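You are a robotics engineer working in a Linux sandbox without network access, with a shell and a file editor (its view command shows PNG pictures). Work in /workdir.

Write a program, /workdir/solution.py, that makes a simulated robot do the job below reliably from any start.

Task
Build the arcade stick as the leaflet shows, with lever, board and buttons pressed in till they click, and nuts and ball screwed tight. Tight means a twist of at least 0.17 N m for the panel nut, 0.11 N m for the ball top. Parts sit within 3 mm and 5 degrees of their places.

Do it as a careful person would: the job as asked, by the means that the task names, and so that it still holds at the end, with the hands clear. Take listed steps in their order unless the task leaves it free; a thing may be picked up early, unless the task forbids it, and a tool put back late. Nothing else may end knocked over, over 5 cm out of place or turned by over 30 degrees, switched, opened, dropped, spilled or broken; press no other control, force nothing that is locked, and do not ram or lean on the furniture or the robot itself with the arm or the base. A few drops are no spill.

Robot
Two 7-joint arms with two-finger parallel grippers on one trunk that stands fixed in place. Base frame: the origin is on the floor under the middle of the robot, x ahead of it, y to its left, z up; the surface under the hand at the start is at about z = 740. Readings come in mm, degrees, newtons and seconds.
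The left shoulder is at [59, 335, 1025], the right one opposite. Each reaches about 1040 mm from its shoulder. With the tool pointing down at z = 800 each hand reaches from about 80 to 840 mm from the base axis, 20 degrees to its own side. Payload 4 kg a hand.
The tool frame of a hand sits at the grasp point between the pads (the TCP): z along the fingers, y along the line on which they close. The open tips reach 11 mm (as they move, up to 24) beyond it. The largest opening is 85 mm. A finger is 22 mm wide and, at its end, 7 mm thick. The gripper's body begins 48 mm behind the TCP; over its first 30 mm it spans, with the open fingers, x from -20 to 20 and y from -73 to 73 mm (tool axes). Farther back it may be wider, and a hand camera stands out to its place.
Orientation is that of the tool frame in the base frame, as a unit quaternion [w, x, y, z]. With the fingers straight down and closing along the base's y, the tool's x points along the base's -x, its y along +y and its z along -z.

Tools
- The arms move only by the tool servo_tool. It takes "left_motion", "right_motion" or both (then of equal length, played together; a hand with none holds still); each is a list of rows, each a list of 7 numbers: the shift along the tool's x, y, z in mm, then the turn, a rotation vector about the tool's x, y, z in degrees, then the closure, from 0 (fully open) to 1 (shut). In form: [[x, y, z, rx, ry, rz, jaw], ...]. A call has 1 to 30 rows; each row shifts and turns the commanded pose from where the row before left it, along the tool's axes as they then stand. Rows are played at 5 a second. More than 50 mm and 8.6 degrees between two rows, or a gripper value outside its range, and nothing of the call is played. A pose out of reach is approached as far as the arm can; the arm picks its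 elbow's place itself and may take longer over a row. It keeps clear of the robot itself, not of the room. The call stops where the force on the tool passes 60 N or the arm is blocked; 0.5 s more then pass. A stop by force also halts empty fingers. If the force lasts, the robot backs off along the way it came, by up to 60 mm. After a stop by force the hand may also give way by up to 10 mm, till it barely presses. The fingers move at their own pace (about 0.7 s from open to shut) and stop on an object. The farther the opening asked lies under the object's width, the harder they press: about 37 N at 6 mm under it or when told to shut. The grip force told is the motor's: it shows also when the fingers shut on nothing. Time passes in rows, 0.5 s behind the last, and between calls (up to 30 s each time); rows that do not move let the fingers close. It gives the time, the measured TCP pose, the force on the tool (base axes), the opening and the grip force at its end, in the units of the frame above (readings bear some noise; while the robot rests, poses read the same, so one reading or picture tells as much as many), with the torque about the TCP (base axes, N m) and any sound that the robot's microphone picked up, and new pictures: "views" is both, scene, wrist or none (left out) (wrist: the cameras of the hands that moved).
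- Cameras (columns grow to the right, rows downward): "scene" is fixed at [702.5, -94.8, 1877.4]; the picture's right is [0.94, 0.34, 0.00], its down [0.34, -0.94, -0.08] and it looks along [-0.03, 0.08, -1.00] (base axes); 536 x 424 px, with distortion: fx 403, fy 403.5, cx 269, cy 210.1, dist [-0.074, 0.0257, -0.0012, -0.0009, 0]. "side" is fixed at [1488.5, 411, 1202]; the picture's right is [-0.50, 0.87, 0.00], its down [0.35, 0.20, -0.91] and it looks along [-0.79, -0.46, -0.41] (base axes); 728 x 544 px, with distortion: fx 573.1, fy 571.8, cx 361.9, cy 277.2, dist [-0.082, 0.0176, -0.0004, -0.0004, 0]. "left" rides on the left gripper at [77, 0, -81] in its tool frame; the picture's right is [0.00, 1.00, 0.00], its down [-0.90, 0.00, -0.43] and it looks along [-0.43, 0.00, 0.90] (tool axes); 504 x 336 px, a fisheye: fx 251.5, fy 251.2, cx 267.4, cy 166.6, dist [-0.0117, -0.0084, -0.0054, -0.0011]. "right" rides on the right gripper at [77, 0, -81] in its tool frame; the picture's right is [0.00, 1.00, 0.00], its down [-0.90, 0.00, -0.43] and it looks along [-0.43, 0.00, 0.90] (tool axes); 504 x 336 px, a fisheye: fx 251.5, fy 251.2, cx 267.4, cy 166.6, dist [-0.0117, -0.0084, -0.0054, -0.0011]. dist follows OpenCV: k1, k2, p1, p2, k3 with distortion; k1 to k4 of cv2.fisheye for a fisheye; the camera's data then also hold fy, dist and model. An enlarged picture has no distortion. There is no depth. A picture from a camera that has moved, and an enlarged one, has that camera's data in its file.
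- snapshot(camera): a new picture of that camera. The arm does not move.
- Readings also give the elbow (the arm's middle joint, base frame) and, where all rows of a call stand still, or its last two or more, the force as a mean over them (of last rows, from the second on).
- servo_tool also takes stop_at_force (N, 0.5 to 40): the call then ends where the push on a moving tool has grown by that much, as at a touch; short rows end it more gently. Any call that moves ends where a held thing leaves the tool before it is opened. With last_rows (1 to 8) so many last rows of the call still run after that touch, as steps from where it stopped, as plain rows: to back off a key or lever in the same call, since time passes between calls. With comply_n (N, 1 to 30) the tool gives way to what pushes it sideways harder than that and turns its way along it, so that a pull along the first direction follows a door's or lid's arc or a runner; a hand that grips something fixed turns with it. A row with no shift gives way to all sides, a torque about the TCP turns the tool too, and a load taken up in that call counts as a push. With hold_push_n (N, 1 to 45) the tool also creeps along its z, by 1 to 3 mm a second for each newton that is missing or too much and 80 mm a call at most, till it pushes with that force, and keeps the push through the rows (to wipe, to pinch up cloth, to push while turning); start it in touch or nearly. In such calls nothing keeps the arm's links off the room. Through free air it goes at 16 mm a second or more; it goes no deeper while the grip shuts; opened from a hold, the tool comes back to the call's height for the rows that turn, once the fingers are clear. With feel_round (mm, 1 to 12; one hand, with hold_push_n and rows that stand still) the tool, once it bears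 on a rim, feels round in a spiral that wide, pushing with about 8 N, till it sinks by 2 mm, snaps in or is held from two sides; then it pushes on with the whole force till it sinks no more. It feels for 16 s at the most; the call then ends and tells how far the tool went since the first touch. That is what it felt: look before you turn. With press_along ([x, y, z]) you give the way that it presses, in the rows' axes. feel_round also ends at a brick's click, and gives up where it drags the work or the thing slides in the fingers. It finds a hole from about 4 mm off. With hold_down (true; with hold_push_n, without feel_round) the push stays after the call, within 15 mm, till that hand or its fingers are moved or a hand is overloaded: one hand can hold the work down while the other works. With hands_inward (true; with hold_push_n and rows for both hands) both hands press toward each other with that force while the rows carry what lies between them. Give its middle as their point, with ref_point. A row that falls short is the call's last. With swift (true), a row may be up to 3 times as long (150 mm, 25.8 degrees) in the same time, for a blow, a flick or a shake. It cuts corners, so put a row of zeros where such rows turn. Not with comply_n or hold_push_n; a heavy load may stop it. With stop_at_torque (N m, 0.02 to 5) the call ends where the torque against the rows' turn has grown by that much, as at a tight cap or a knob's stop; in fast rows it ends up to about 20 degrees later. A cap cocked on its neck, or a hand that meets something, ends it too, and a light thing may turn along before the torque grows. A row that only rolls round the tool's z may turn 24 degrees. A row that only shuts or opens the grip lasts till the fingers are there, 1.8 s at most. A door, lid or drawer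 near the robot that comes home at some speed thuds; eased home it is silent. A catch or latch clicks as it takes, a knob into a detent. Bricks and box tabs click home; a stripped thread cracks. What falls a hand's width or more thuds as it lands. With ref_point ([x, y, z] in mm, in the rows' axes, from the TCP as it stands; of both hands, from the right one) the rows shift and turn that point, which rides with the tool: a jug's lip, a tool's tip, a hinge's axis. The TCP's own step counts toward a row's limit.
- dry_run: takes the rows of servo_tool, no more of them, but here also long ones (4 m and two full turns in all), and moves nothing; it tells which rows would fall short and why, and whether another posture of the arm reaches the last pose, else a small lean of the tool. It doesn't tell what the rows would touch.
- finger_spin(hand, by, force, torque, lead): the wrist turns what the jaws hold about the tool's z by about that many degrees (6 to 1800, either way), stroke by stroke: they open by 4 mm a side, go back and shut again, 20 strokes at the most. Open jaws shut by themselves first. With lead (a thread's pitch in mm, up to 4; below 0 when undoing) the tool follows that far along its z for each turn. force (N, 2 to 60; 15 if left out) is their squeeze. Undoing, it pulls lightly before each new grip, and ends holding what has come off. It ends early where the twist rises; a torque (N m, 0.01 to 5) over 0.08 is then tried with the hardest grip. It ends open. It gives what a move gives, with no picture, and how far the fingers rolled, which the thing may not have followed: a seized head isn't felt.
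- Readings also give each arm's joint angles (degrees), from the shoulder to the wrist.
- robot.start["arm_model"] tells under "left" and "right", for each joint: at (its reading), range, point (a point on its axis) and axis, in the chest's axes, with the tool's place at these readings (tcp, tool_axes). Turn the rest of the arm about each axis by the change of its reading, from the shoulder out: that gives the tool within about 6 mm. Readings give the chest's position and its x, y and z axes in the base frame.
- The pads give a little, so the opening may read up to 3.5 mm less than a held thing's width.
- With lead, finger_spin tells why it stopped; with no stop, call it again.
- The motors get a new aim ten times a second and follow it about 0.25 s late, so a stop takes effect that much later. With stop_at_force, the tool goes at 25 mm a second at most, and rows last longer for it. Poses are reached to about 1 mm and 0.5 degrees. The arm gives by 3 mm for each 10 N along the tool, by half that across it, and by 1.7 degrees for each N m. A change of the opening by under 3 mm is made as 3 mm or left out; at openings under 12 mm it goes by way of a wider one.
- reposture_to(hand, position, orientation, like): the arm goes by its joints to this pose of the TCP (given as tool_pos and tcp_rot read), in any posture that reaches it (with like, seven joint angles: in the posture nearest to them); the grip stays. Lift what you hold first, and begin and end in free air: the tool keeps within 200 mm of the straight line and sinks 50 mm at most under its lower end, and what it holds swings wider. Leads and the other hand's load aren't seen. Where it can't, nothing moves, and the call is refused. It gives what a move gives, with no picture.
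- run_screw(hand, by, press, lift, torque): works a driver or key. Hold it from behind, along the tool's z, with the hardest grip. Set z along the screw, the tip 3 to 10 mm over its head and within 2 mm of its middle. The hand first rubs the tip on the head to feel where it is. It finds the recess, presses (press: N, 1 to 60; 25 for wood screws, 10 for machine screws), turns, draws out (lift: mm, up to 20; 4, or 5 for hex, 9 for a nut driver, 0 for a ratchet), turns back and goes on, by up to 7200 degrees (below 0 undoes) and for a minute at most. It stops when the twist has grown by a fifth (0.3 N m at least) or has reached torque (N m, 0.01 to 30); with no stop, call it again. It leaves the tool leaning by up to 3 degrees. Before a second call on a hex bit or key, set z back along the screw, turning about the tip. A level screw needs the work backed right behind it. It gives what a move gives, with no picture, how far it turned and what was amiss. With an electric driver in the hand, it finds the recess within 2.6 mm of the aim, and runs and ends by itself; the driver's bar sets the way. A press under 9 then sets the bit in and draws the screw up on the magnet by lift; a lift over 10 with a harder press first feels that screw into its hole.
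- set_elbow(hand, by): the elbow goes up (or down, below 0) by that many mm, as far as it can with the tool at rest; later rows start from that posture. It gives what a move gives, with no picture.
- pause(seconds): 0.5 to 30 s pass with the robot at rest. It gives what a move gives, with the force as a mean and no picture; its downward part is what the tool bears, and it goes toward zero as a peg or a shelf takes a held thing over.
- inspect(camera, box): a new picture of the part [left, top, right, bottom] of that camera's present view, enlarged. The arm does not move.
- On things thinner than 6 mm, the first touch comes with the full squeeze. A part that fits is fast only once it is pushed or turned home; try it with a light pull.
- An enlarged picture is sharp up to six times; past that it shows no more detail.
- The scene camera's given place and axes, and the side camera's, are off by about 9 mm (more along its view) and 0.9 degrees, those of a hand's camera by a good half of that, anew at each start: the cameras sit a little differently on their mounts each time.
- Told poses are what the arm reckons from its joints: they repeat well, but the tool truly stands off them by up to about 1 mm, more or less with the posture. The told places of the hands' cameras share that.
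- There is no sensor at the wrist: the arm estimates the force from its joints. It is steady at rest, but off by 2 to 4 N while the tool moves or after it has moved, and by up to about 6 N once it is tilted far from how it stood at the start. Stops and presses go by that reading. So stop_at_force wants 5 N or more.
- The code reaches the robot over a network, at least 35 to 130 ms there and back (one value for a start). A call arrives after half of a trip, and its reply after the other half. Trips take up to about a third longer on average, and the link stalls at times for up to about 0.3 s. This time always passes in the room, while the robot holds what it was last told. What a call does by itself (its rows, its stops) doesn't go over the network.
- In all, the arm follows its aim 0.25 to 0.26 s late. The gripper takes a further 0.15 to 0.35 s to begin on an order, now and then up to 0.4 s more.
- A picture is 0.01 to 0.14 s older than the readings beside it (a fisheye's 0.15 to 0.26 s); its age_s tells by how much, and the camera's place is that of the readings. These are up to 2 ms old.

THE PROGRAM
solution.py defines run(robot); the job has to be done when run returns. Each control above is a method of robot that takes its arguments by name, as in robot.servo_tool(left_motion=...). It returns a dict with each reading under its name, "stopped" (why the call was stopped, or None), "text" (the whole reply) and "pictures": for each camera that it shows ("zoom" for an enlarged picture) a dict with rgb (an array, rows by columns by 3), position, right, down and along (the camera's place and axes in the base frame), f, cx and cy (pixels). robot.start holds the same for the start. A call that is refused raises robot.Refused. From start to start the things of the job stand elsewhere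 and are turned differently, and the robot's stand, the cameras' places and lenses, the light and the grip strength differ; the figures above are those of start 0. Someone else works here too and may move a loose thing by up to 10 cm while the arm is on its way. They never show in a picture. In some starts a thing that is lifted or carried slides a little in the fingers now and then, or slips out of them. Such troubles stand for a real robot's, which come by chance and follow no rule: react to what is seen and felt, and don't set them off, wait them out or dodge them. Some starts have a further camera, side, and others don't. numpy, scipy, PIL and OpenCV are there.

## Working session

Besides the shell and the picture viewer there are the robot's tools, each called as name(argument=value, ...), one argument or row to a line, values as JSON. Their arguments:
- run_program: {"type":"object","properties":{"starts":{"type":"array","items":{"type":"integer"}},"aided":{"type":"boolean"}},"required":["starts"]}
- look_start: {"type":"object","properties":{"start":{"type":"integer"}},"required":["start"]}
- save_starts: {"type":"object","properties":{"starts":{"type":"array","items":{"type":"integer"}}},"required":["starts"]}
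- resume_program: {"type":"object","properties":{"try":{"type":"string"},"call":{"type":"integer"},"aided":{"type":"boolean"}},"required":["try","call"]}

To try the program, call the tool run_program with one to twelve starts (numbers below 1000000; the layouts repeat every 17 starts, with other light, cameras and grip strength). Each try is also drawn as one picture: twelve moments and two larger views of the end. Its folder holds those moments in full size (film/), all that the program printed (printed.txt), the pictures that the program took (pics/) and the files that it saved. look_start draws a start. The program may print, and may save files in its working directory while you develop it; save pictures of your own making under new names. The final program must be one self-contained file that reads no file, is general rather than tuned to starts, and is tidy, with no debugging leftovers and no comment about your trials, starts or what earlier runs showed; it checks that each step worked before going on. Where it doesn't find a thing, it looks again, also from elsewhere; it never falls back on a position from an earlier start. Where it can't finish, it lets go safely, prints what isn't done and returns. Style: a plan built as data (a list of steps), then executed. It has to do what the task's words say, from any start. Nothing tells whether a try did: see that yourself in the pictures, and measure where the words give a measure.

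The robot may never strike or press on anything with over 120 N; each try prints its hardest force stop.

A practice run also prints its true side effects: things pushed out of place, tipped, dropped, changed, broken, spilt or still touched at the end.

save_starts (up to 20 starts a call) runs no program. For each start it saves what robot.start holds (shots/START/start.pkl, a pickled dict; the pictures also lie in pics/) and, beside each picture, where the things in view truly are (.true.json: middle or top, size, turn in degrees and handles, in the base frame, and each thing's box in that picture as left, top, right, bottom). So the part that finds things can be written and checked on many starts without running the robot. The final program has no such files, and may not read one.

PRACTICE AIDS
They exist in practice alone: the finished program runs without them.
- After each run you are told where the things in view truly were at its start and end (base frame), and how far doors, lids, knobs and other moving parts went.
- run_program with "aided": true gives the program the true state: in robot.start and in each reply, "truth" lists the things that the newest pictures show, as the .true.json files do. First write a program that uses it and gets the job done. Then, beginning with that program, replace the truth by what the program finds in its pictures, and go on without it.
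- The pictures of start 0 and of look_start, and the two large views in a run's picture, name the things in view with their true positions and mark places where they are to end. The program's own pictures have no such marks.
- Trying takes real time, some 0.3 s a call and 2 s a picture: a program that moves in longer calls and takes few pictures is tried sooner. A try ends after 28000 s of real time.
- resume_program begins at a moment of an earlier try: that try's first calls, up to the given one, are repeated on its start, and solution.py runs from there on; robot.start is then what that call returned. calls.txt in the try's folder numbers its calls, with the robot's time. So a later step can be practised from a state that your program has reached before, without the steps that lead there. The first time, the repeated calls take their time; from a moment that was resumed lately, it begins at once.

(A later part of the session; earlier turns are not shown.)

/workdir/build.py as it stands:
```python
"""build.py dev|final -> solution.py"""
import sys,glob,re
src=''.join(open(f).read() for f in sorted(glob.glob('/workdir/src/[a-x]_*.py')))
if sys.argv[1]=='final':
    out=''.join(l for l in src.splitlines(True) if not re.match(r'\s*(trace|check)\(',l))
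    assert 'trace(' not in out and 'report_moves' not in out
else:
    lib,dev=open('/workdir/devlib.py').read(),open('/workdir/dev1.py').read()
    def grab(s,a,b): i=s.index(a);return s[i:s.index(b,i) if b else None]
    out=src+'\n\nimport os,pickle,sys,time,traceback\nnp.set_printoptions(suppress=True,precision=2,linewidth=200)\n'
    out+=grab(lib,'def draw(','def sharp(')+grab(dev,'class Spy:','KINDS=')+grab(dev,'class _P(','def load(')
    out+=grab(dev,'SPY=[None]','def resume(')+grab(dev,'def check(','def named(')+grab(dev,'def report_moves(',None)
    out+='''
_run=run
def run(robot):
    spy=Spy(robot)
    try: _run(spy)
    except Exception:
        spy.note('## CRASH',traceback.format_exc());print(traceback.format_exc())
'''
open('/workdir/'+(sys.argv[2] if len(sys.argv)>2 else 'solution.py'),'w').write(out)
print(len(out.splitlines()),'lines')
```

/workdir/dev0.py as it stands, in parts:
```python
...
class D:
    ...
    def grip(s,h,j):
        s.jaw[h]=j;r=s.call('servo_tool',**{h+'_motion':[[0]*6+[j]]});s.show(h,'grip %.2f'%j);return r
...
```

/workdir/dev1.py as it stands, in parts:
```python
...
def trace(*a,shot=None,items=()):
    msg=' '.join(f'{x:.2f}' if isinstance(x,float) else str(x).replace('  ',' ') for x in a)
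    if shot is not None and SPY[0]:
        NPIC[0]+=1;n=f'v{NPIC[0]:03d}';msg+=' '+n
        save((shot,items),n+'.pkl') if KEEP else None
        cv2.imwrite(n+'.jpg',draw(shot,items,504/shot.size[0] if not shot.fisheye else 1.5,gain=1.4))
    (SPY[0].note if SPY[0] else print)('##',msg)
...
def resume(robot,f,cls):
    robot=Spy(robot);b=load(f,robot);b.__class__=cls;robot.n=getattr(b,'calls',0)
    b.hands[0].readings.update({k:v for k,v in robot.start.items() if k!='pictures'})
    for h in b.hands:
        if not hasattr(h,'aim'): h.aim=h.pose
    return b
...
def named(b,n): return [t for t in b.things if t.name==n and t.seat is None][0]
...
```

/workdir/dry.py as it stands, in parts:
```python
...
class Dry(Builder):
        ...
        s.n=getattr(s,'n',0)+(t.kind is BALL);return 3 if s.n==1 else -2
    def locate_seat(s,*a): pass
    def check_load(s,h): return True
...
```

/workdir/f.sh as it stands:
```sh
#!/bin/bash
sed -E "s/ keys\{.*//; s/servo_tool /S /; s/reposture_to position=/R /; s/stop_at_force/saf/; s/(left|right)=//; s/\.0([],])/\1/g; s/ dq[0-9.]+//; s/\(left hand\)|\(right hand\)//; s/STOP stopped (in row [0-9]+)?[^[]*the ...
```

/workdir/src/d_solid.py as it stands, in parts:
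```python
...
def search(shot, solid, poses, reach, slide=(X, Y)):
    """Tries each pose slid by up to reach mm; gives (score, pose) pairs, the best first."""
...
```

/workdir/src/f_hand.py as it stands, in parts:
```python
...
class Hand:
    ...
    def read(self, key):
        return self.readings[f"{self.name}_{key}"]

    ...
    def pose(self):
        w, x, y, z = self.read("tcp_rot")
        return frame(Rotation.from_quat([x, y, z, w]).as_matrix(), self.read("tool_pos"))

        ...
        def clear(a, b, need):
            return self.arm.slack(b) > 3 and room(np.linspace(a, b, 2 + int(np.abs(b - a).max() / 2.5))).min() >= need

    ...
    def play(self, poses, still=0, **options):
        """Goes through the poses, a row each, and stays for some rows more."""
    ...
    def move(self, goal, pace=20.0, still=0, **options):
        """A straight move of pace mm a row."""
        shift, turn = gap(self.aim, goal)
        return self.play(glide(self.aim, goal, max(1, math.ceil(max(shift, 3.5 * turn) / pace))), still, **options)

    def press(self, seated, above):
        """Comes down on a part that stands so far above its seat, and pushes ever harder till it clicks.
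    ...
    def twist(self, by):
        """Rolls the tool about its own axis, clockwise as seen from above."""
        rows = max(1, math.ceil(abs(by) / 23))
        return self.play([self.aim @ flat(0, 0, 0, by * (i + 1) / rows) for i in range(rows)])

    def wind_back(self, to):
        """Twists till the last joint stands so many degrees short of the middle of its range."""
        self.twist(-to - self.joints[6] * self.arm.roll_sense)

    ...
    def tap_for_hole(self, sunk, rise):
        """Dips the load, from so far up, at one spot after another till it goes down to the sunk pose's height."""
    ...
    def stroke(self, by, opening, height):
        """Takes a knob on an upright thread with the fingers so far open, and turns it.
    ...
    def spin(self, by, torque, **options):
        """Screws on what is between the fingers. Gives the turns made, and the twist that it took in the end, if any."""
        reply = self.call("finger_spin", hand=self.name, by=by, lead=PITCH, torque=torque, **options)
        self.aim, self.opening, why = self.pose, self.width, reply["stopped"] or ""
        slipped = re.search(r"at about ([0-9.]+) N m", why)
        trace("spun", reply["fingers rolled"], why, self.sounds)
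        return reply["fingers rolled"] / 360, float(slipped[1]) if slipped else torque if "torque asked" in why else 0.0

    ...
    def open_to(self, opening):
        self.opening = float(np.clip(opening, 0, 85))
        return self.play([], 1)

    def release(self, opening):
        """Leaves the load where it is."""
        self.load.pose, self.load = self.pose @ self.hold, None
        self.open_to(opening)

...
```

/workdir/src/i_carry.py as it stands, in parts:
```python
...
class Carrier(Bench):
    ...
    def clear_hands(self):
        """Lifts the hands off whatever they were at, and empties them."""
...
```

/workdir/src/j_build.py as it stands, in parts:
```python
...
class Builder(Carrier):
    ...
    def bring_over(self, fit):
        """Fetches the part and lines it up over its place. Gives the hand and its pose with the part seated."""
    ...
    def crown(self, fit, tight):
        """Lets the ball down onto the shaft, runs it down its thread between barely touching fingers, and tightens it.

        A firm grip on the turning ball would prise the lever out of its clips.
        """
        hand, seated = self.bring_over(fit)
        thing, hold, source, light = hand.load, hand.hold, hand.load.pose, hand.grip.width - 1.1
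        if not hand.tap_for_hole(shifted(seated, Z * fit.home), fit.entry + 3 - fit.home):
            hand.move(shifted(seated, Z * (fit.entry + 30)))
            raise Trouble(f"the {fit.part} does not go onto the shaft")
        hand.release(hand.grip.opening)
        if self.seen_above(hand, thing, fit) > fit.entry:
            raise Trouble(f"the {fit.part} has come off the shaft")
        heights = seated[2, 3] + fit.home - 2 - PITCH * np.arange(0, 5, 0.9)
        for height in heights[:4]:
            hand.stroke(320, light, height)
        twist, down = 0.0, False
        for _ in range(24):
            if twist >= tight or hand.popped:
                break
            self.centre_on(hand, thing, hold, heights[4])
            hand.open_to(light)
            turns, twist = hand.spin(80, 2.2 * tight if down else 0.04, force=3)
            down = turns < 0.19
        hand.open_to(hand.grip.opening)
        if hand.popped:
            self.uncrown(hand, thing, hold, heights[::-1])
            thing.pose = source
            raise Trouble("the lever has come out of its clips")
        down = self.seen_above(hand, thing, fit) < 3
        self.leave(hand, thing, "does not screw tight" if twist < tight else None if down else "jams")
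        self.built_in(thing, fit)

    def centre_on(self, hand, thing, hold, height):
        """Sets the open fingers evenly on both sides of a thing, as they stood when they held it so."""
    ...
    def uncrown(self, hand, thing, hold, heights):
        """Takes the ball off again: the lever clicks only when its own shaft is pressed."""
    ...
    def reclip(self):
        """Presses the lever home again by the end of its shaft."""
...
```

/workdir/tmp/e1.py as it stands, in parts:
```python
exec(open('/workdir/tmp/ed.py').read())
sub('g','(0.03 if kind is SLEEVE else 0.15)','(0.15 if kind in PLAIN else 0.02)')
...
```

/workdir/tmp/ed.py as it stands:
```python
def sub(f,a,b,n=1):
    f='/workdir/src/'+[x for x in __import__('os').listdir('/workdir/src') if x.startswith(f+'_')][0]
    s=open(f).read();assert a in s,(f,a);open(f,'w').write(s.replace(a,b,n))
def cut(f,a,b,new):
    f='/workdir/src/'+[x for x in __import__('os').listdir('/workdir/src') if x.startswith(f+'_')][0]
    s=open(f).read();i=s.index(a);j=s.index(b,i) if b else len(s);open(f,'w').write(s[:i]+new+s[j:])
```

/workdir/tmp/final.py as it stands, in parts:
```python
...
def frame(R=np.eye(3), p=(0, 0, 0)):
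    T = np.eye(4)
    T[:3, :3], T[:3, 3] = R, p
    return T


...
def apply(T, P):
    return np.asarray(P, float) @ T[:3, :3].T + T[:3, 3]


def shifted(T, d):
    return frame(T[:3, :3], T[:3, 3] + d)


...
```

```bash
cd /workdir && n=$(grep -n "heard: pop" runs/045_start45/log.txt | head -1 | cut -d: -f1); sed -n "$((n-3)),$((n+3))p" runs/045_start45/log.txt | ./f.sh 250; cat > solution.py <<'E'
exec(open('/workdir/dev1.py').read())
def run(robot):
    b=resume(robot,'/workdir/runs/050_start103/s19.pkl',Builder)
    for t in b.things: t.measured=None
    ball=named(b,'ball');home=ball.pose;fit=PLAN[-2].arguments[0]
    def start():
        if any(h.popped for h in b.hands): b.reclip()
        h,seated=b.bring_over(fit);hold=h.hold
        h.tap_for_hole(shifted(seated,Z*fit.home),fit.entry+3-fit.home);h.release(49)
        zs=seated[2,3]+fit.home-2-np.arange(0,5,.9)
        for z in zs[:4]: h.stroke(320,33.9,z)
        return h,hold,zs
    h,hold,zs=start();redo=0;tight=False
    for k in range(22):
        h.sounds.clear()
        b.centre_on(h,ball,hold,zs[4])
        if tight:
            h.open_to(30);m=h.read('torque')[2];h.twist(-25);tight=False;what='undo'
        else:
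            h.open_to(33.9);turns,tw=h.spin(55,.2,force=3);tight=tw>.11;what=f'spin {turns*360:.0f} {tw}'
        before=list(h.sounds);h.open_to(49);h.play([],8)
        trace('RESULT',k,what,before,h.sounds)
        if h.popped:
            up=h.aim;h.move(shifted(up,Z*45));h.open_to(0)
            top=apply(b.case.pose@fit.seat,Z*17.3)+Z*tip(0)
            h.press(frame(up[:3,:3],top),2);trace('RESULT top press',tight,h.sounds)
            h.move(shifted(up,Z*45));h.open_to(49);h.move(up,10)
            if h.popped:
                redo+=1
                if redo>2: return
                b.uncrown(h,ball,hold,zs[::-1]);ball.pose=home;b.clear_hands();h,hold,zs=start();tight=False
E
```

```text
884 t1865.7 S 14r[0,0,0,0,-0,-320.7]j0.54 -> l [629.2,346.4,858.9] F[-0.6,0.9,0.5] M[-0.27,-0.03,-0.03] w39.2 g0.0  
885 t1866.7 S 2r[0,0,0,0,0,-0]j0.54 -> l [629,346.9,858.4] F[-0.3,0.3,0.9] M[-0.17,0,0.02] w39.2 g0.1  
886 t1867.9 S 1r[0,0,0,0,0,0]j0.60 -> l [628.3,346.6,858.7] F[-2,-0.1,1.8] M[-0.27,0.15,0.08] w34.7 g1.8  
887 t1873.2 S 14r[0,0,0,-0,0,320]j0.60 -> l [628.9,347.7,858.5] F[-0.6,0.7,1] M[-0.2,-0.15,0.16] w34.7 g1.1  ['heard: pop']
888 t1874.5 S 1r[0,0,0,0,0,0]j0.54 -> l [628.9,347.5,858.5] F[-0.8,1.1,-0.1] M[-0.17,-0.13,0.16] w39.5 g0.1  
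889 t1878.7 S 12r[0,0,0,-0,-0,-259.8]j0.54 -> l [629.6,346.8,858.8] F[0.5,-0.5,-0.1] M[-0.07,0.02,0.04] w39.5 g0.0  
890 t1879.7 S 2r[0,0,0,0,0,-0]j0.54 -> l [629.1,347.1,858.3] F[0.9,0.2,-0.6] M[-0.11,0.11,0.14] w39.5 g0.2  
```

resume_program(
  try="050_start103",
  call=850,
)

```text
start 103: the program ran to its end; ended at 2501 s after 331 calls; force stops 0; side effects: none; picture: runs/052_start103/film.png
truly, at the start (base frame, mm): arcade stick case middle [670.0, 95.0, 773.0], turned 180.0 degrees; top panel middle [964.0, 155.0, 754.0], turned -163.0 degrees; shaft sleeve middle [228.0, 108.0, 760.0], turned -24.0 degrees; dust cover middle [567.0, 303.0, 746.0], turned -116.0 degrees; lever unit middle [965.0, -228.0, 766.0], turned -14.0 degrees; encoder board middle [754.0, -62.0, 746.0], turned 43.0 degrees; arcade button middle [444.0, 313.0, 757.0], turned 88.0 degrees; arcade button middle [443.0, -62.0, 757.0], turned 68.0 degrees; arcade button middle [385.0, 138.0, 757.0], turned 80.0 degrees; arcade button middle [466.0, 82.0, 757.0], turned -145.0 degrees; arcade button middle [376.0, 255.0, 757.0], turned 67.0 degrees; arcade button middle [613.0, -85.0, 757.0], turned 97.0 degrees; arcade button middle [239.0, -41.0, 757.0], turned 171.0 degrees; arcade button middle [307.0, 28.0, 757.0], turned 31.0 degrees; small button middle [371.0, -13.0, 753.0], turned -159.0 degrees; small button middle [574.0, -37.0, 753.0], turned -180.0 degrees
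truly, at the end (base frame, mm): arcade stick case middle [579.0, 155.0, 773.0], turned -175.0 degrees; top panel middle [578.0, 156.0, 792.0], turned -175.0 degrees; shaft sleeve middle [658.0, 187.0, 804.0], turned -62.0 degrees; dust cover middle [659.0, 187.0, 800.0], turned -109.0 degrees; lever unit middle [658.0, 187.0, 792.0], turned 96.0 degrees; arcade button middle [593.0, 214.0, 785.0], turned 92.0 degrees; arcade button middle [597.0, 174.0, 785.0], turned 106.0 degrees; arcade button middle [555.0, 198.0, 785.0], turned 121.0 degrees; arcade button middle [559.0, 158.0, 785.0], turned 105.0 degrees; arcade button middle [516.0, 194.0, 785.0], turned 103.0 degrees; arcade button middle [520.0, 154.0, 785.0], turned 71.0 degrees; arcade button middle [481.0, 157.0, 785.0], turned -96.0 degrees; arcade button middle [477.0, 197.0, 785.0], turned 92.0 degrees; small button middle [526.0, 94.0, 785.0], turned -145.0 degrees; small button middle [565.0, 98.0, 785.0], turned -132.0 degrees; panel nut middle [470.0, 87.0, 800.0], turned 102.0 degrees
```

```bash
cd /workdir; grep -E "^## (RESULT|pressed|touch|leaned|spun)" runs/052_start103/log.txt | cut -c1-130
```

```text
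## touch [ 0.1 -0.32 0.87]
## pressed [-4.5 0.7 23. ] [-0.3 -0.62 -0.53] ['pop', 'snap']
## spun 55.00  []
## RESULT 0 spin 55 0.0 [] []
## spun 55.00  []
## RESULT 1 spin 55 0.0 [] []
## spun 55.00  []
## RESULT 2 spin 55 0.0 [] []
## spun 55.00  []
## RESULT 3 spin 55 0.0 [] []
## spun 55.00  []
## RESULT 4 spin 55 0.0 [] []
## spun 38.00 the twist at the wrist rose to the torque asked for []
## RESULT 5 spin 38 0.2 [] []
## RESULT 6 undo [] []
## spun 10.00 the twist at the wrist rose to the torque asked for []
## RESULT 7 spin 10 0.2 [] []
## RESULT 8 undo [] []
## spun 11.00 the twist at the wrist rose to the torque asked for []
## RESULT 9 spin 11 0.2 [] []
## RESULT 10 undo [] []
## spun 11.00 the twist at the wrist rose to the torque asked for []
## RESULT 11 spin 11 0.2 [] []
## RESULT 12 undo [] []
## spun 11.00 the twist at the wrist rose to the torque asked for []
## RESULT 13 spin 11 0.2 [] []
## RESULT 14 undo [] []
## spun 10.00 the twist at the wrist rose to the torque asked for []
## RESULT 15 spin 10 0.2 [] []
## RESULT 16 undo [] []
## spun 11.00 the twist at the wrist rose to the torque asked for []
## RESULT 17 spin 11 0.2 [] []
## RESULT 18 undo [] []
## spun 10.00 the twist at the wrist rose to the torque asked for []
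## RESULT 19 spin 10 0.2 [] []
## RESULT 20 undo ['pop'] ['pop', 'snap']
## spun 10.00 the twist at the wrist rose to the torque asked for []
## RESULT 21 spin 10 0.2 [] []
```

```bash
cd /workdir && python3 - <<'E'
exec(open('/workdir/tmp/ed.py').read())
cut('j','        twist, down = 0.0, False','        if hand.popped:\n            self.uncrown','''        for _ in range(30):
            self.centre_on(hand, thing, hold, heights[4])
            hand.open_to(light)
            twist = 0.0 if hand.popped else hand.spin(55, 2 * tight, force=3)[1]
            hand.open_to(hand.grip.opening)
            hand.play([], 6)
            if twist >= tight or hand.popped:
                break
''')
sub('j','A firm grip on the turning ball would prise the lever out of its clips.','''A firm grip on the turning ball, or fingers that rub on it once it is down, would prise the lever out of its clips.
        So the last part goes in short strokes, each centred anew.''')
s=open('dry.py').read()
s=s.replace("    def locate_seat(","    def centre_on(s,h,*a): h.wind_back(0)\n    def locate_seat(")
open('dry.py','w').write(s)
E
OMP_NUM_THREADS=1 OPENBLAS_NUM_THREADS=1 timeout 560 python3 dry.py "[0,16]"; python3 build.py dev
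```

```text
0 ok cpu16 calls519 nut small yellow small slide:case lever lever slide:leaflet board small slide:leaflet
16 ok cpu27 calls538 small green slide:case slide:leaflet lever lever small small small small slide:leaflet
2264 lines
```

run_program(
  starts=[104,105,106,107],
)

```text
start 104: the program ran to its end; ended at 2088 s after 958 calls; force stops 0; side effects: none; picture: runs/053_start104/film.png
truly, at the start (base frame, mm): arcade stick case middle [706.0, 298.0, 773.0], turned 80.0 degrees; top panel middle [989.0, 201.0, 754.0], turned 177.0 degrees; shaft sleeve middle [369.0, 361.0, 760.0], turned -26.0 degrees; dust cover middle [737.0, 97.0, 746.0], turned -87.0 degrees; lever unit middle [919.0, -91.0, 766.0], turned 108.0 degrees; encoder board middle [967.0, 6.0, 746.0], turned 20.0 degrees; arcade button middle [379.0, 78.0, 757.0], turned 134.0 degrees; arcade button middle [410.0, 220.0, 757.0], turned 27.0 degrees; arcade button middle [336.0, 143.0, 757.0], turned 44.0 degrees; arcade button middle [504.0, 29.0, 757.0], turned 40.0 degrees; arcade button middle [282.0, -67.0, 757.0], turned -148.0 degrees; arcade button middle [308.0, 364.0, 757.0], turned 145.0 degrees; arcade button middle [609.0, 111.0, 757.0], turned -49.0 degrees; arcade button middle [562.0, 225.0, 757.0], turned -93.0 degrees; small button middle [270.0, 92.0, 753.0], turned 66.0 degrees; small button middle [469.0, 289.0, 753.0], turned 168.0 degrees
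truly, at the end (base frame, mm): arcade stick case middle [638.0, 345.0, 773.0], turned 105.0 degrees; top panel middle [639.0, 344.0, 792.0], turned 105.0 degrees; shaft sleeve middle [683.0, 272.0, 804.0], turned -85.0 degrees; dust cover middle [683.0, 273.0, 800.0], turned -40.0 degrees; lever unit middle [683.0, 272.0, 792.0], turned 106.0 degrees; encoder board middle [616.0, 266.0, 760.0], turned -75.0 degrees; arcade button middle [661.0, 329.0, 785.0], turned -153.0 degrees; arcade button middle [699.0, 340.0, 785.0], turned 102.0 degrees; arcade button middle [638.0, 364.0, 785.0], turned 114.0 degrees; arcade button middle [677.0, 374.0, 785.0], turned 145.0 degrees; arcade button middle [628.0, 401.0, 785.0], turned -48.0 degrees; arcade button middle [666.0, 412.0, 785.0], turned 70.0 degrees; arcade button middle [624.0, 441.0, 785.0], turned -67.0 degrees; arcade button middle [663.0, 451.0, 785.0], turned -46.0 degrees; small button middle [570.0, 386.0, 785.0], turned -111.0 degrees; small button middle [580.0, 348.0, 785.0], turned -119.0 degrees

start 105: the program ran to its end; ended at 2281 s after 1019 calls; force stops 0; side effects: none; picture: runs/053_start105/film.png
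truly, at the start (base frame, mm): arcade stick case middle [628.0, -26.0, 773.0], turned 101.0 degrees; top panel middle [964.0, 34.0, 754.0], turned 160.0 degrees; shaft sleeve middle [326.0, -187.0, 760.0], turned -37.0 degrees; dust cover middle [434.0, -155.0, 746.0], turned 144.0 degrees; lever unit middle [901.0, -247.0, 766.0], turned -49.0 degrees; encoder board middle [1009.0, -222.0, 746.0], turned 85.0 degrees; arcade button middle [480.0, -11.0, 757.0], turned -158.0 degrees; arcade button middle [477.0, 100.0, 757.0], turned -65.0 degrees; arcade button middle [428.0, 236.0, 757.0], turned -10.0 degrees; arcade button middle [402.0, 161.0, 757.0], turned 96.0 degrees; arcade button middle [339.0, 204.0, 757.0], turned 138.0 degrees; arcade button middle [466.0, -90.0, 757.0], turned -65.0 degrees; arcade button middle [318.0, -44.0, 757.0], turned 33.0 degrees; arcade button middle [375.0, 76.0, 757.0], turned -25.0 degrees; small button middle [820.0, -134.0, 753.0], turned -127.0 degrees; small button middle [313.0, -295.0, 753.0], turned 171.0 degrees
truly, at the end (base frame, mm): arcade stick case middle [602.0, 159.0, 773.0], turned 87.0 degrees; top panel middle [602.0, 159.0, 792.0], turned 87.0 degrees; shaft sleeve middle [622.0, 77.0, 804.0], turned -8.0 degrees; dust cover middle [622.0, 77.0, 800.0], turned 172.0 degrees; lever unit middle [622.0, 77.0, 792.0], turned -93.0 degrees; encoder board middle [556.0, 92.0, 760.0], turned 87.0 degrees; arcade button middle [618.0, 138.0, 785.0], turned -69.0 degrees; arcade button middle [658.0, 136.0, 785.0], turned -12.0 degrees; arcade button middle [647.0, 176.0, 785.0], turned -47.0 degrees; arcade button middle [607.0, 178.0, 785.0], turned 127.0 degrees; arcade button middle [649.0, 215.0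, 785.0], turned -164.0 degrees; arcade button middle [609.0, 217.0, 785.0], turned -65.0 degrees; arcade button middle [618.0, 255.0, 785.0], turned 60.0 degrees; arcade button middle [658.0, 253.0, 785.0], turned 33.0 degrees; small button middle [547.0, 181.0, 785.0], turned 12.0 degrees; small button middle [549.0, 220.0, 785.0], turned 77.0 degrees
fit the lever: the lever is not where it was
fit the lever: the lever is not where it was

start 106: the program ran to its end; ended at 2229 s after 1018 calls; force stops 0; side effects: none; picture: runs/053_start106/film.png
truly, at the start (base frame, mm): arcade stick case middle [708.0, 150.0, 773.0], turned -87.0 degrees; top panel middle [982.0, 182.0, 754.0], turned -173.0 degrees; shaft sleeve middle [356.0, -8.0, 760.0], turned 52.0 degrees; dust cover middle [646.0, 327.0, 746.0], turned -157.0 degrees; lever unit middle [946.0, -170.0, 766.0], turned -63.0 degrees; encoder board middle [963.0, 9.0, 746.0], turned 147.0 degrees; arcade button middle [727.0, -49.0, 757.0], turned 121.0 degrees; arcade button middle [527.0, 160.0, 757.0], turned -56.0 degrees; arcade button middle [258.0, 168.0, 757.0], turned 72.0 degrees; arcade button middle [418.0, 199.0, 757.0], turned -74.0 degrees; arcade button middle [419.0, 370.0, 757.0], turned -138.0 degrees; arcade button middle [331.0, 282.0, 757.0], turned -69.0 degrees; arcade button middle [338.0, 45.0, 757.0], turned -125.0 degrees; arcade button middle [453.0, 259.0, 757.0], turned -151.0 degrees; small button middle [398.0, 57.0, 753.0], turned 11.0 degrees; small button middle [393.0, 137.0, 753.0], turned 105.0 degrees
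truly, at the end (base frame, mm): arcade stick case middle [643.0, 304.0, 773.0], turned -95.0 degrees; top panel middle [643.0, 304.0, 792.0], turned -95.0 degrees; shaft sleeve middle [626.0, 388.0, 804.0], turned 69.0 degrees; dust cover middle [626.0, 388.0, 800.0], turned -109.0 degrees; lever unit middle [626.0, 388.0, 792.0], turned 85.0 degrees; encoder board middle [691.0, 370.0, 760.0], turned 85.0 degrees; arcade button middle [628.0, 325.0, 785.0], turned 152.0 degrees; arcade button middle [588.0, 329.0, 785.0], turned -34.0 degrees; arcade button middle [637.0, 285.0, 785.0], turned 97.0 degrees; arcade button middle [597.0, 289.0, 785.0], turned -16.0 degrees; arcade button middle [594.0, 250.0, 785.0], turned -177.0 degrees; arcade button middle [634.0, 246.0, 785.0], turned -141.0 degrees; arcade button middle [623.0, 208.0, 785.0], turned -66.0 degrees; arcade button middle [583.0, 212.0, 785.0], turned 169.0 degrees; small button middle [693.0, 241.0, 785.0], turned -93.0 degrees; small button middle [697.0, 279.0, 785.0], turned -120.0 degrees
fit the board: the board has slipped out of the fingers

start 107: the program ran to its end; ended at 2115 s after 933 calls; force stops 0; side effects: none; picture: runs/053_start107/film.png
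truly, at the start (base frame, mm): arcade stick case middle [670.0, -5.0, 773.0], turned 180.0 degrees; top panel middle [977.0, 37.0, 754.0], turned -179.0 degrees; shaft sleeve middle [280.0, -192.0, 760.0], turned -78.0 degrees; dust cover middle [365.0, -109.0, 746.0], turned 126.0 degrees; lever unit middle [975.0, -155.0, 766.0], turned -25.0 degrees; encoder board middle [849.0, -127.0, 746.0], turned -126.0 degrees; arcade button middle [393.0, -200.0, 757.0], turned -39.0 degrees; arcade button middle [444.0, 62.0, 757.0], turned -163.0 degrees; arcade button middle [355.0, 178.0, 757.0], turned 85.0 degrees; arcade button middle [648.0, 159.0, 757.0], turned 100.0 degrees; arcade button middle [360.0, 62.0, 757.0], turned -140.0 degrees; arcade button middle [450.0, -100.0, 757.0], turned 117.0 degrees; arcade button middle [645.0, -153.0, 757.0], turned -12.0 degrees; arcade button middle [336.0, -34.0, 757.0], turned -112.0 degrees; small button middle [502.0, 158.0, 753.0], turned -171.0 degrees; small button middle [481.0, -39.0, 753.0], turned 48.0 degrees
truly, at the end (base frame, mm): arcade stick case middle [597.0, 209.0, 773.0], turned -167.0 degrees; top panel middle [597.0, 209.0, 792.0], turned -167.0 degrees; shaft sleeve middle [671.0, 251.0, 805.0], turned -56.0 degrees; dust cover middle [671.0, 251.0, 800.0], turned -166.0 degrees; lever unit middle [671.0, 251.0, 792.0], turned -167.0 degrees; arcade button middle [613.0, 230.0, 785.0], turned 34.0 degrees; arcade button middle [604.0, 269.0, 785.0], turned -124.0 degrees; arcade button middle [569.0, 247.0, 785.0], turned 66.0 degrees; arcade button middle [578.0, 208.0, 785.0], turned 84.0 degrees; arcade button middle [531.0, 239.0, 785.0], turned -157.0 degrees; arcade button middle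 [540.0, 200.0, 785.0], turned 160.0 degrees; arcade button middle [500.0, 197.0, 785.0], turned 57.0 degrees; arcade button middle [491.0, 236.0, 785.0], turned -101.0 degrees; small button middle [592.0, 150.0, 785.0], turned 105.0 degrees; small button middle [554.0, 141.0, 785.0], turned -170.0 degrees; panel nut middle [722.0, 179.0, 800.0], turned 48.0 degrees
```

```bash
cd /workdir; cp solution.py tmp/solution_053.py; cat > audit.py <<'E'
import sys,re,glob
for d in sorted(glob.glob(f'/workdir/runs/{sys.argv[1]}*')):
    L=open(d+'/log.txt').read().splitlines();T=[l[3:] for l in L if l.startswith('## ')]
    print('==',d.split('/')[-1],'snaps',sum("heard: snap" in l for l in L),'pops',sum("heard: pop" in l for l in L),'other',set(re.findall(r"heard: ((?!snap|pop)[^']*)",'\n'.join(L))) or '')
    part='';felt=[];low=[];sp={}
    for l in T:
        w=l.split()
        if w[0]=='took': part=w[1]
        if w[0]=='felt': felt.append(part[:5]+w[1][:-1])
        if w[0]=='leaned': felt.append('LEAN'+part)
        if w[0] in('locate','load','built','seat','lost'):
            s=float(re.search(r' (-?\d\.\d\d)',l)[1])
            if s<.58: low.append(f"{w[0]}:{w[1][:5]} {s} {w[-1]}")
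        if w[0]=='load':
            m=re.search(r' -?\d\.\d\d (\S+) \[(.*?)\] \[(.*?)\]',l);r=max(abs(float(x)) for x in m[3].split())
            if abs(float(m[1]))>2.5 or r>5: low.append(f"shift:{w[1][:5]} {m[1]} rot{r:.0f} {w[-1]}")
        if w[0]=='spun': sp.setdefault(part,[]).append(w[1][:-3]+('T' if 'asked' in l else ('S'+re.search(r'about ([\d.]+) N m',l)[1]) if ' N m' in l else ''))
        if w[0]=='tap': sp.setdefault('taps',[]).append('.')
        if w[0] in('TROUBLE','CRASH'): print('  ',l[:150])
    print('   felt',*felt);print('   low',*low,sep='; ');print('  ',*[k+' '+','.join(v) for k,v in sp.items()])
E
python3 audit.py 053; grep "^##" runs/053_start105/log.txt | grep -B4 -A2 TROUBLE | cut -c1-170;  grep "^##" runs/053_start106/log.txt | grep -B4 -A5 TROUBLE | cut -c1-170
```

```text
== 053_start104 snaps 13 pops 1 other 
   felt board0.5 nut5.8 nut6.1 sleev0.3 dust-0.4
   low; shift:lever -2.56 rot1 v006; locate:blue 0.49 v055; shift:small 1.00 rot8 v066; shift:small 0.43 rot8 v073
   nut 880,900,412T,960,710,490T taps . ball 55,55,38,55,55,55,55,55,2T
== 053_start105 snaps 13 pops 1 other 
   TROUBLE fit the lever the lever is not where it was 
   TROUBLE fit the lever the lever is not where it was 
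   felt board4.8 board3.1 nut5.5 nut5.9 red3.6 yello3.7 green3.6 blue3.6 blue4.6 sleev1.4 dust-0.4
   low; lost:lever 0.06 v003; locate:lever 0.48 v004; shift:lever -3.07 rot7 v005; lost:lever 0.13 v008; shift:board -2.56 rot0 v020; shift:small -0.05 rot8 v068
   nut 880,900,373T,910,900,335T taps . ball 55,55,55,55,55,55,2T
== 053_start106 snaps 12 pops 0 other {'thud'}
   TROUBLE fit the board the board has slipped out of the fingers 
   felt board5.1 board5.2 board4.1 board2.7 panel0.8 nut5.6 nut5.7 red4.3 sleev0.6 dust-0.2
   low; shift:board -2.55 rot1 v022; seat:0.56 0.56 v033; shift:small 0.40 rot8 v072; shift:small 0.94 rot7 v079
   nut 930,900,325T,870,720,578T taps .,. ball 55,55,55,55,55,55,37T
== 053_start107 snaps 14 pops 2 other 
   felt lever1.5 board0.7 nut5.4 nut5.7 sleev42.1 sleev10.1 dust31.3 dust31.4 dust31.4 dust-0.5
   low; shift:small 0.11 rot9 v002; shift:board -2.87 rot0 v016; shift:small 0.05 rot9 v070
   nut 850,900,438T,950,900,336T taps . ball 55,55,55,55,55,55,10T
## locate case 0.78 [ 1.34 -25.5  0.8 ] 13.87 v002
## checkpoint s2 100
## stage lever right 61.28 [ 0.52 -0.17 -0.84] [ 0.27 0.47 -0.84] [ 588.11 -113.  766. ]
## lost lever 0.06 v003
## TROUBLE fit the lever the lever is not where it was 
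## survey []  case>190@[609, 162, 773]u lever>148@[937, -393, 766]l
## stage lever right 32.50 [ 0.59 0.31 -0.74] [ 0.58 -0.33 -0.74] [587.  -36.89 766. ]
--
## locate lever 0.63 [ 5.1 -1.29 0. ] 0.20 v006
## took lever 52.10 52
## load lever 0.59 -0.79 [-1.61 0.2 -0.17] [ 0.04 -0.4  0.02] v007
## lost lever 0.13 v008
## TROUBLE fit the lever the lever is not where it was 
## survey []  lever>447@[543, -182, 766]l
## stage lever left 52 [ 0.07 -0.46 -0.88] [ 0.76 0.44 -0.47] [ 610. -105. 740.]
## checkpoint s3 204
## stage board left 41.64 [ 0.8 -0.25 -0.54] [-0.22 -0.81 -0.54] [565. -15. 740.]
## locate board 0.92 [-4.34 3.31 0. ] 0.34 v013
## took board 34.00 41.64
## TROUBLE fit the board the board has slipped out of the fingers 
## survey ['board']  leaflet>55@[666, -250, 873]u case>165@[651, 302, 773]u dust cover>591@[280, -135, 746]u
## survey ['board'] 
## look round 320 -330 ['board'] v014
## look round 320 0 ['board'] v015
## look round 320 330 ['board'] v016
```

```bash
cd /workdir && ls && wc -l src/*.py && cmp solution.py tmp/solution_053.py && cat build.py
```

```text
all.txt
audit.py
build.py
dev0.py
dev1.py
devlib.py
dry.py
f.sh
lg
mont.py
pics
runs
shots
solution.py
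src
st.sh
start0
tmp
ctx3: src/h_bench.py (calibration, locate, check_load), src/i_carry.py (holds, stage, slide). ./lg RUN PATTERN = compact log. dev1: trace(), check(b,name), resume(robot,pkl,cls), fake_bench(s,cls), plot(b)
Arm follows COMMANDED pose within ~0.4 mm (stiction noise), corrections from measured pose overshoot -> track commanded pose.
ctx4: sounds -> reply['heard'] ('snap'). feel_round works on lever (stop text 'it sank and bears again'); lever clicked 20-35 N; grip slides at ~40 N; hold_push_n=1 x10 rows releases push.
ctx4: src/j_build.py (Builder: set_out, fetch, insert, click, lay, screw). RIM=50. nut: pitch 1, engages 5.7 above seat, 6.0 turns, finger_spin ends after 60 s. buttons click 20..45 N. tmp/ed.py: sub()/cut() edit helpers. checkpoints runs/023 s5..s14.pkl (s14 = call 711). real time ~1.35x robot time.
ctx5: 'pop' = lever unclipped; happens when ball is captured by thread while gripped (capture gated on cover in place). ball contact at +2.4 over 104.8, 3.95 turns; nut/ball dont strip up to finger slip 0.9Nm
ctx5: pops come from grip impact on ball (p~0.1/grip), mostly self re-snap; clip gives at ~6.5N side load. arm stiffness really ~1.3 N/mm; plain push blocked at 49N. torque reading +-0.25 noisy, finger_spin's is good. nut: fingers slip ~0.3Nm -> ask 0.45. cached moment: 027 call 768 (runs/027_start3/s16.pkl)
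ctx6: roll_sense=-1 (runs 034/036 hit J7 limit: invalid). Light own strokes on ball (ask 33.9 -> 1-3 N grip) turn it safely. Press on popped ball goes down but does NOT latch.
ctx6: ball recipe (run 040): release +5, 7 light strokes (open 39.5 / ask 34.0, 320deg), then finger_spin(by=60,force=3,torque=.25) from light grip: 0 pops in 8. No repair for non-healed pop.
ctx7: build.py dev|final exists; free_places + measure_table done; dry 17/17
ctx8: popped lever sits on a 1.3mm spring (gives at click force), lifting 5 mm + two-finger press on ball does not latch (run 046, resume 045_start45 call 893)
ctx8: REPAIR works: undo ball (5 strokes of -320, ask 30), put it down, press shaft tip with shut fingers -> snap (run 047). ask 34.0 is barely touching (ball ~34.2); 5.3 N/mm. replay of 893 calls = 29 min
ctx9: ask 33.6 hits the 1mm->20N rule (ball reads 34.7) -> use 33.9. 34's 'unreachable button' was a false sighting in the other kit (x=1151)
ctx9: 050: 100,102 WHOLE JOB OK. light strokes pop weak clips once ball is down -> 4 strokes then centred finger_spin(55) singles (0 pops in 9, run 052). cached 050_start103 call 850
    94 src/a_geom.py
    83 src/b_kin.py
   134 src/c_shot.py
   240 src/d_solid.py
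   148 src/e_parts.py
   347 src/f_hand.py
   159 src/g_sight.py
   271 src/h_bench.py
   280 src/i_carry.py
   376 src/j_build.py
    44 src/k_plan.py
  2176 total
"""build.py dev|final -> solution.py"""
import sys,glob,re
src=''.join(open(f).read() for f in sorted(glob.glob('/workdir/src/[a-x]_*.py')))
if sys.argv[1]=='final':
    out=''.join(l for l in src.splitlines(True) if not re.match(r'\s*(trace|check)\(',l))
    assert 'trace(' not in out and 'report_moves' not in out
else:
    lib,dev=open('/workdir/devlib.py').read(),open('/workdir/dev1.py').read()
    def grab(s,a,b): i=s.index(a);return s[i:s.index(b,i) if b else None]
    out=src+'\n\nimport os,pickle,sys,time,traceback\nnp.set_printoptions(suppress=True,precision=2,linewidth=200)\n'
    out+=grab(lib,'def draw(','def sharp(')+grab(dev,'class Spy:','KINDS=')+grab(dev,'class _P(','def load(')
    out+=grab(dev,'SPY=[None]','def resume(')+grab(dev,'def check(','def named(')+grab(dev,'def report_moves(',None)
    out+='''
_run=run
def run(robot):
    spy=Spy(robot)
    try: _run(spy)
    except Exception:
        spy.note('## CRASH',traceback.format_exc());print(traceback.format_exc())
'''
open('/workdir/'+(sys.argv[2] if len(sys.argv)>2 else 'solution.py'),'w').write(out)
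print(len(out.splitlines()),'lines')
```

```bash
cd /workdir && cat src/k_plan.py && cat audit.py
```

```text
# ---------------------------------------------------------------- the plan

Step = collections.namedtuple("Step", "what action arguments")


def fit_at(part, place, height, entry, home):
    return Fit(part, flat(*place, height, 0), entry, home)


# The leaflet's steps: how, which part goes where in the case, and the figures that the action needs.
FITTINGS = [
    (Builder.click, fit_at("lever", LEVER_AT, FLOOR, 8, 3.5), 32.5, 30),
    (Builder.click, fit_at("board", BOARD_AT, 13.5, 6, 2), 13, 18),
    (Builder.close_case, fit_at("panel", (0, 0), RIM, 46, 0)),
    *[(Builder.screw, fit_at("nut", stud, DECK, 12, 6), 0.17) for stud in STUDS],
    *[(Builder.click, fit_at(colour + " button", hole, DECK - 27, 27, 13), 34, 0)
      for colour, holes in BUTTON_HOLES.items() for hole in holes],
    *[(Builder.click, fit_at("small button", hole, DECK - 27, 27, 13), 34, 0) for hole in SMALL_HOLES],
    (Builder.slip_on, fit_at("sleeve", LEVER_AT, 43.5, 53, 0)),
    (Builder.slip_on, fit_at("dust cover", LEVER_AT, DECK, 42, 0)),
    (Builder.crown, fit_at("ball", LEVER_AT, 103.2, 10.5, 6.6), 0.11),
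]
PLAN = [
    Step("find the parts", Builder.get_bearings, []),
    Step("set the case out", Builder.set_out, [[fit for _, fit, *_ in FITTINGS]]),
    *[Step(f"fit the {fit.part}", action, [fit, *figures]) for action, fit, *figures in FITTINGS],
    Step("put the leaflet back", Builder.restore_easel, []),
]


def run(robot):
    builder, left = Builder(robot), list(PLAN)
    try:
        while left:
            builder.attempt(left[0])
            left.pop(0)
            check(builder, f"s{len(PLAN) - len(left)}")
    except Defeat as defeat:
        undone = collections.Counter(step.what for step in left)
        print(f"Stopped at '{left[0].what}': {defeat}.")
        print("Not done:", ", ".join(what + f" ({count} of them)" * (count > 1) for what, count in undone.items()))
    builder.withdraw()
import sys,re,glob
for d in sorted(glob.glob(f'/workdir/runs/{sys.argv[1]}*')):
    L=open(d+'/log.txt').read().splitlines();T=[l[3:] for l in L if l.startswith('## ')]
    print('==',d.split('/')[-1],'snaps',sum("heard: snap" in l for l in L),'pops',sum("heard: pop" in l for l in L),'other',set(re.findall(r"heard: ((?!snap|pop)[^']*)",'\n'.join(L))) or '')
    part='';felt=[];low=[];sp={}
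    for l in T:
        w=l.split()
        if w[0]=='took': part=w[1]
        if w[0]=='felt': felt.append(part[:5]+w[1][:-1])
        if w[0]=='leaned': felt.append('LEAN'+part)
        if w[0] in('locate','load','built','seat','lost'):
            s=float(re.search(r' (-?\d\.\d\d)',l)[1])
            if s<.58: low.append(f"{w[0]}:{w[1][:5]} {s} {w[-1]}")
        if w[0]=='load':
            m=re.search(r' -?\d\.\d\d (\S+) \[(.*?)\] \[(.*?)\]',l);r=max(abs(float(x)) for x in m[3].split())
            if abs(float(m[1]))>2.5 or r>5: low.append(f"shift:{w[1][:5]} {m[1]} rot{r:.0f} {w[-1]}")
        if w[0]=='spun': sp.setdefault(part,[]).append(w[1][:-3]+('T' if 'asked' in l else ('S'+re.search(r'about ([\d.]+) N m',l)[1]) if ' N m' in l else ''))
        if w[0]=='tap': sp.setdefault('taps',[]).append('.')
        if w[0] in('TROUBLE','CRASH'): print('  ',l[:150])
    print('   felt',*felt);print('   low',*low,sep='; ');print('  ',*[k+' '+','.join(v) for k,v in sp.items()])
```

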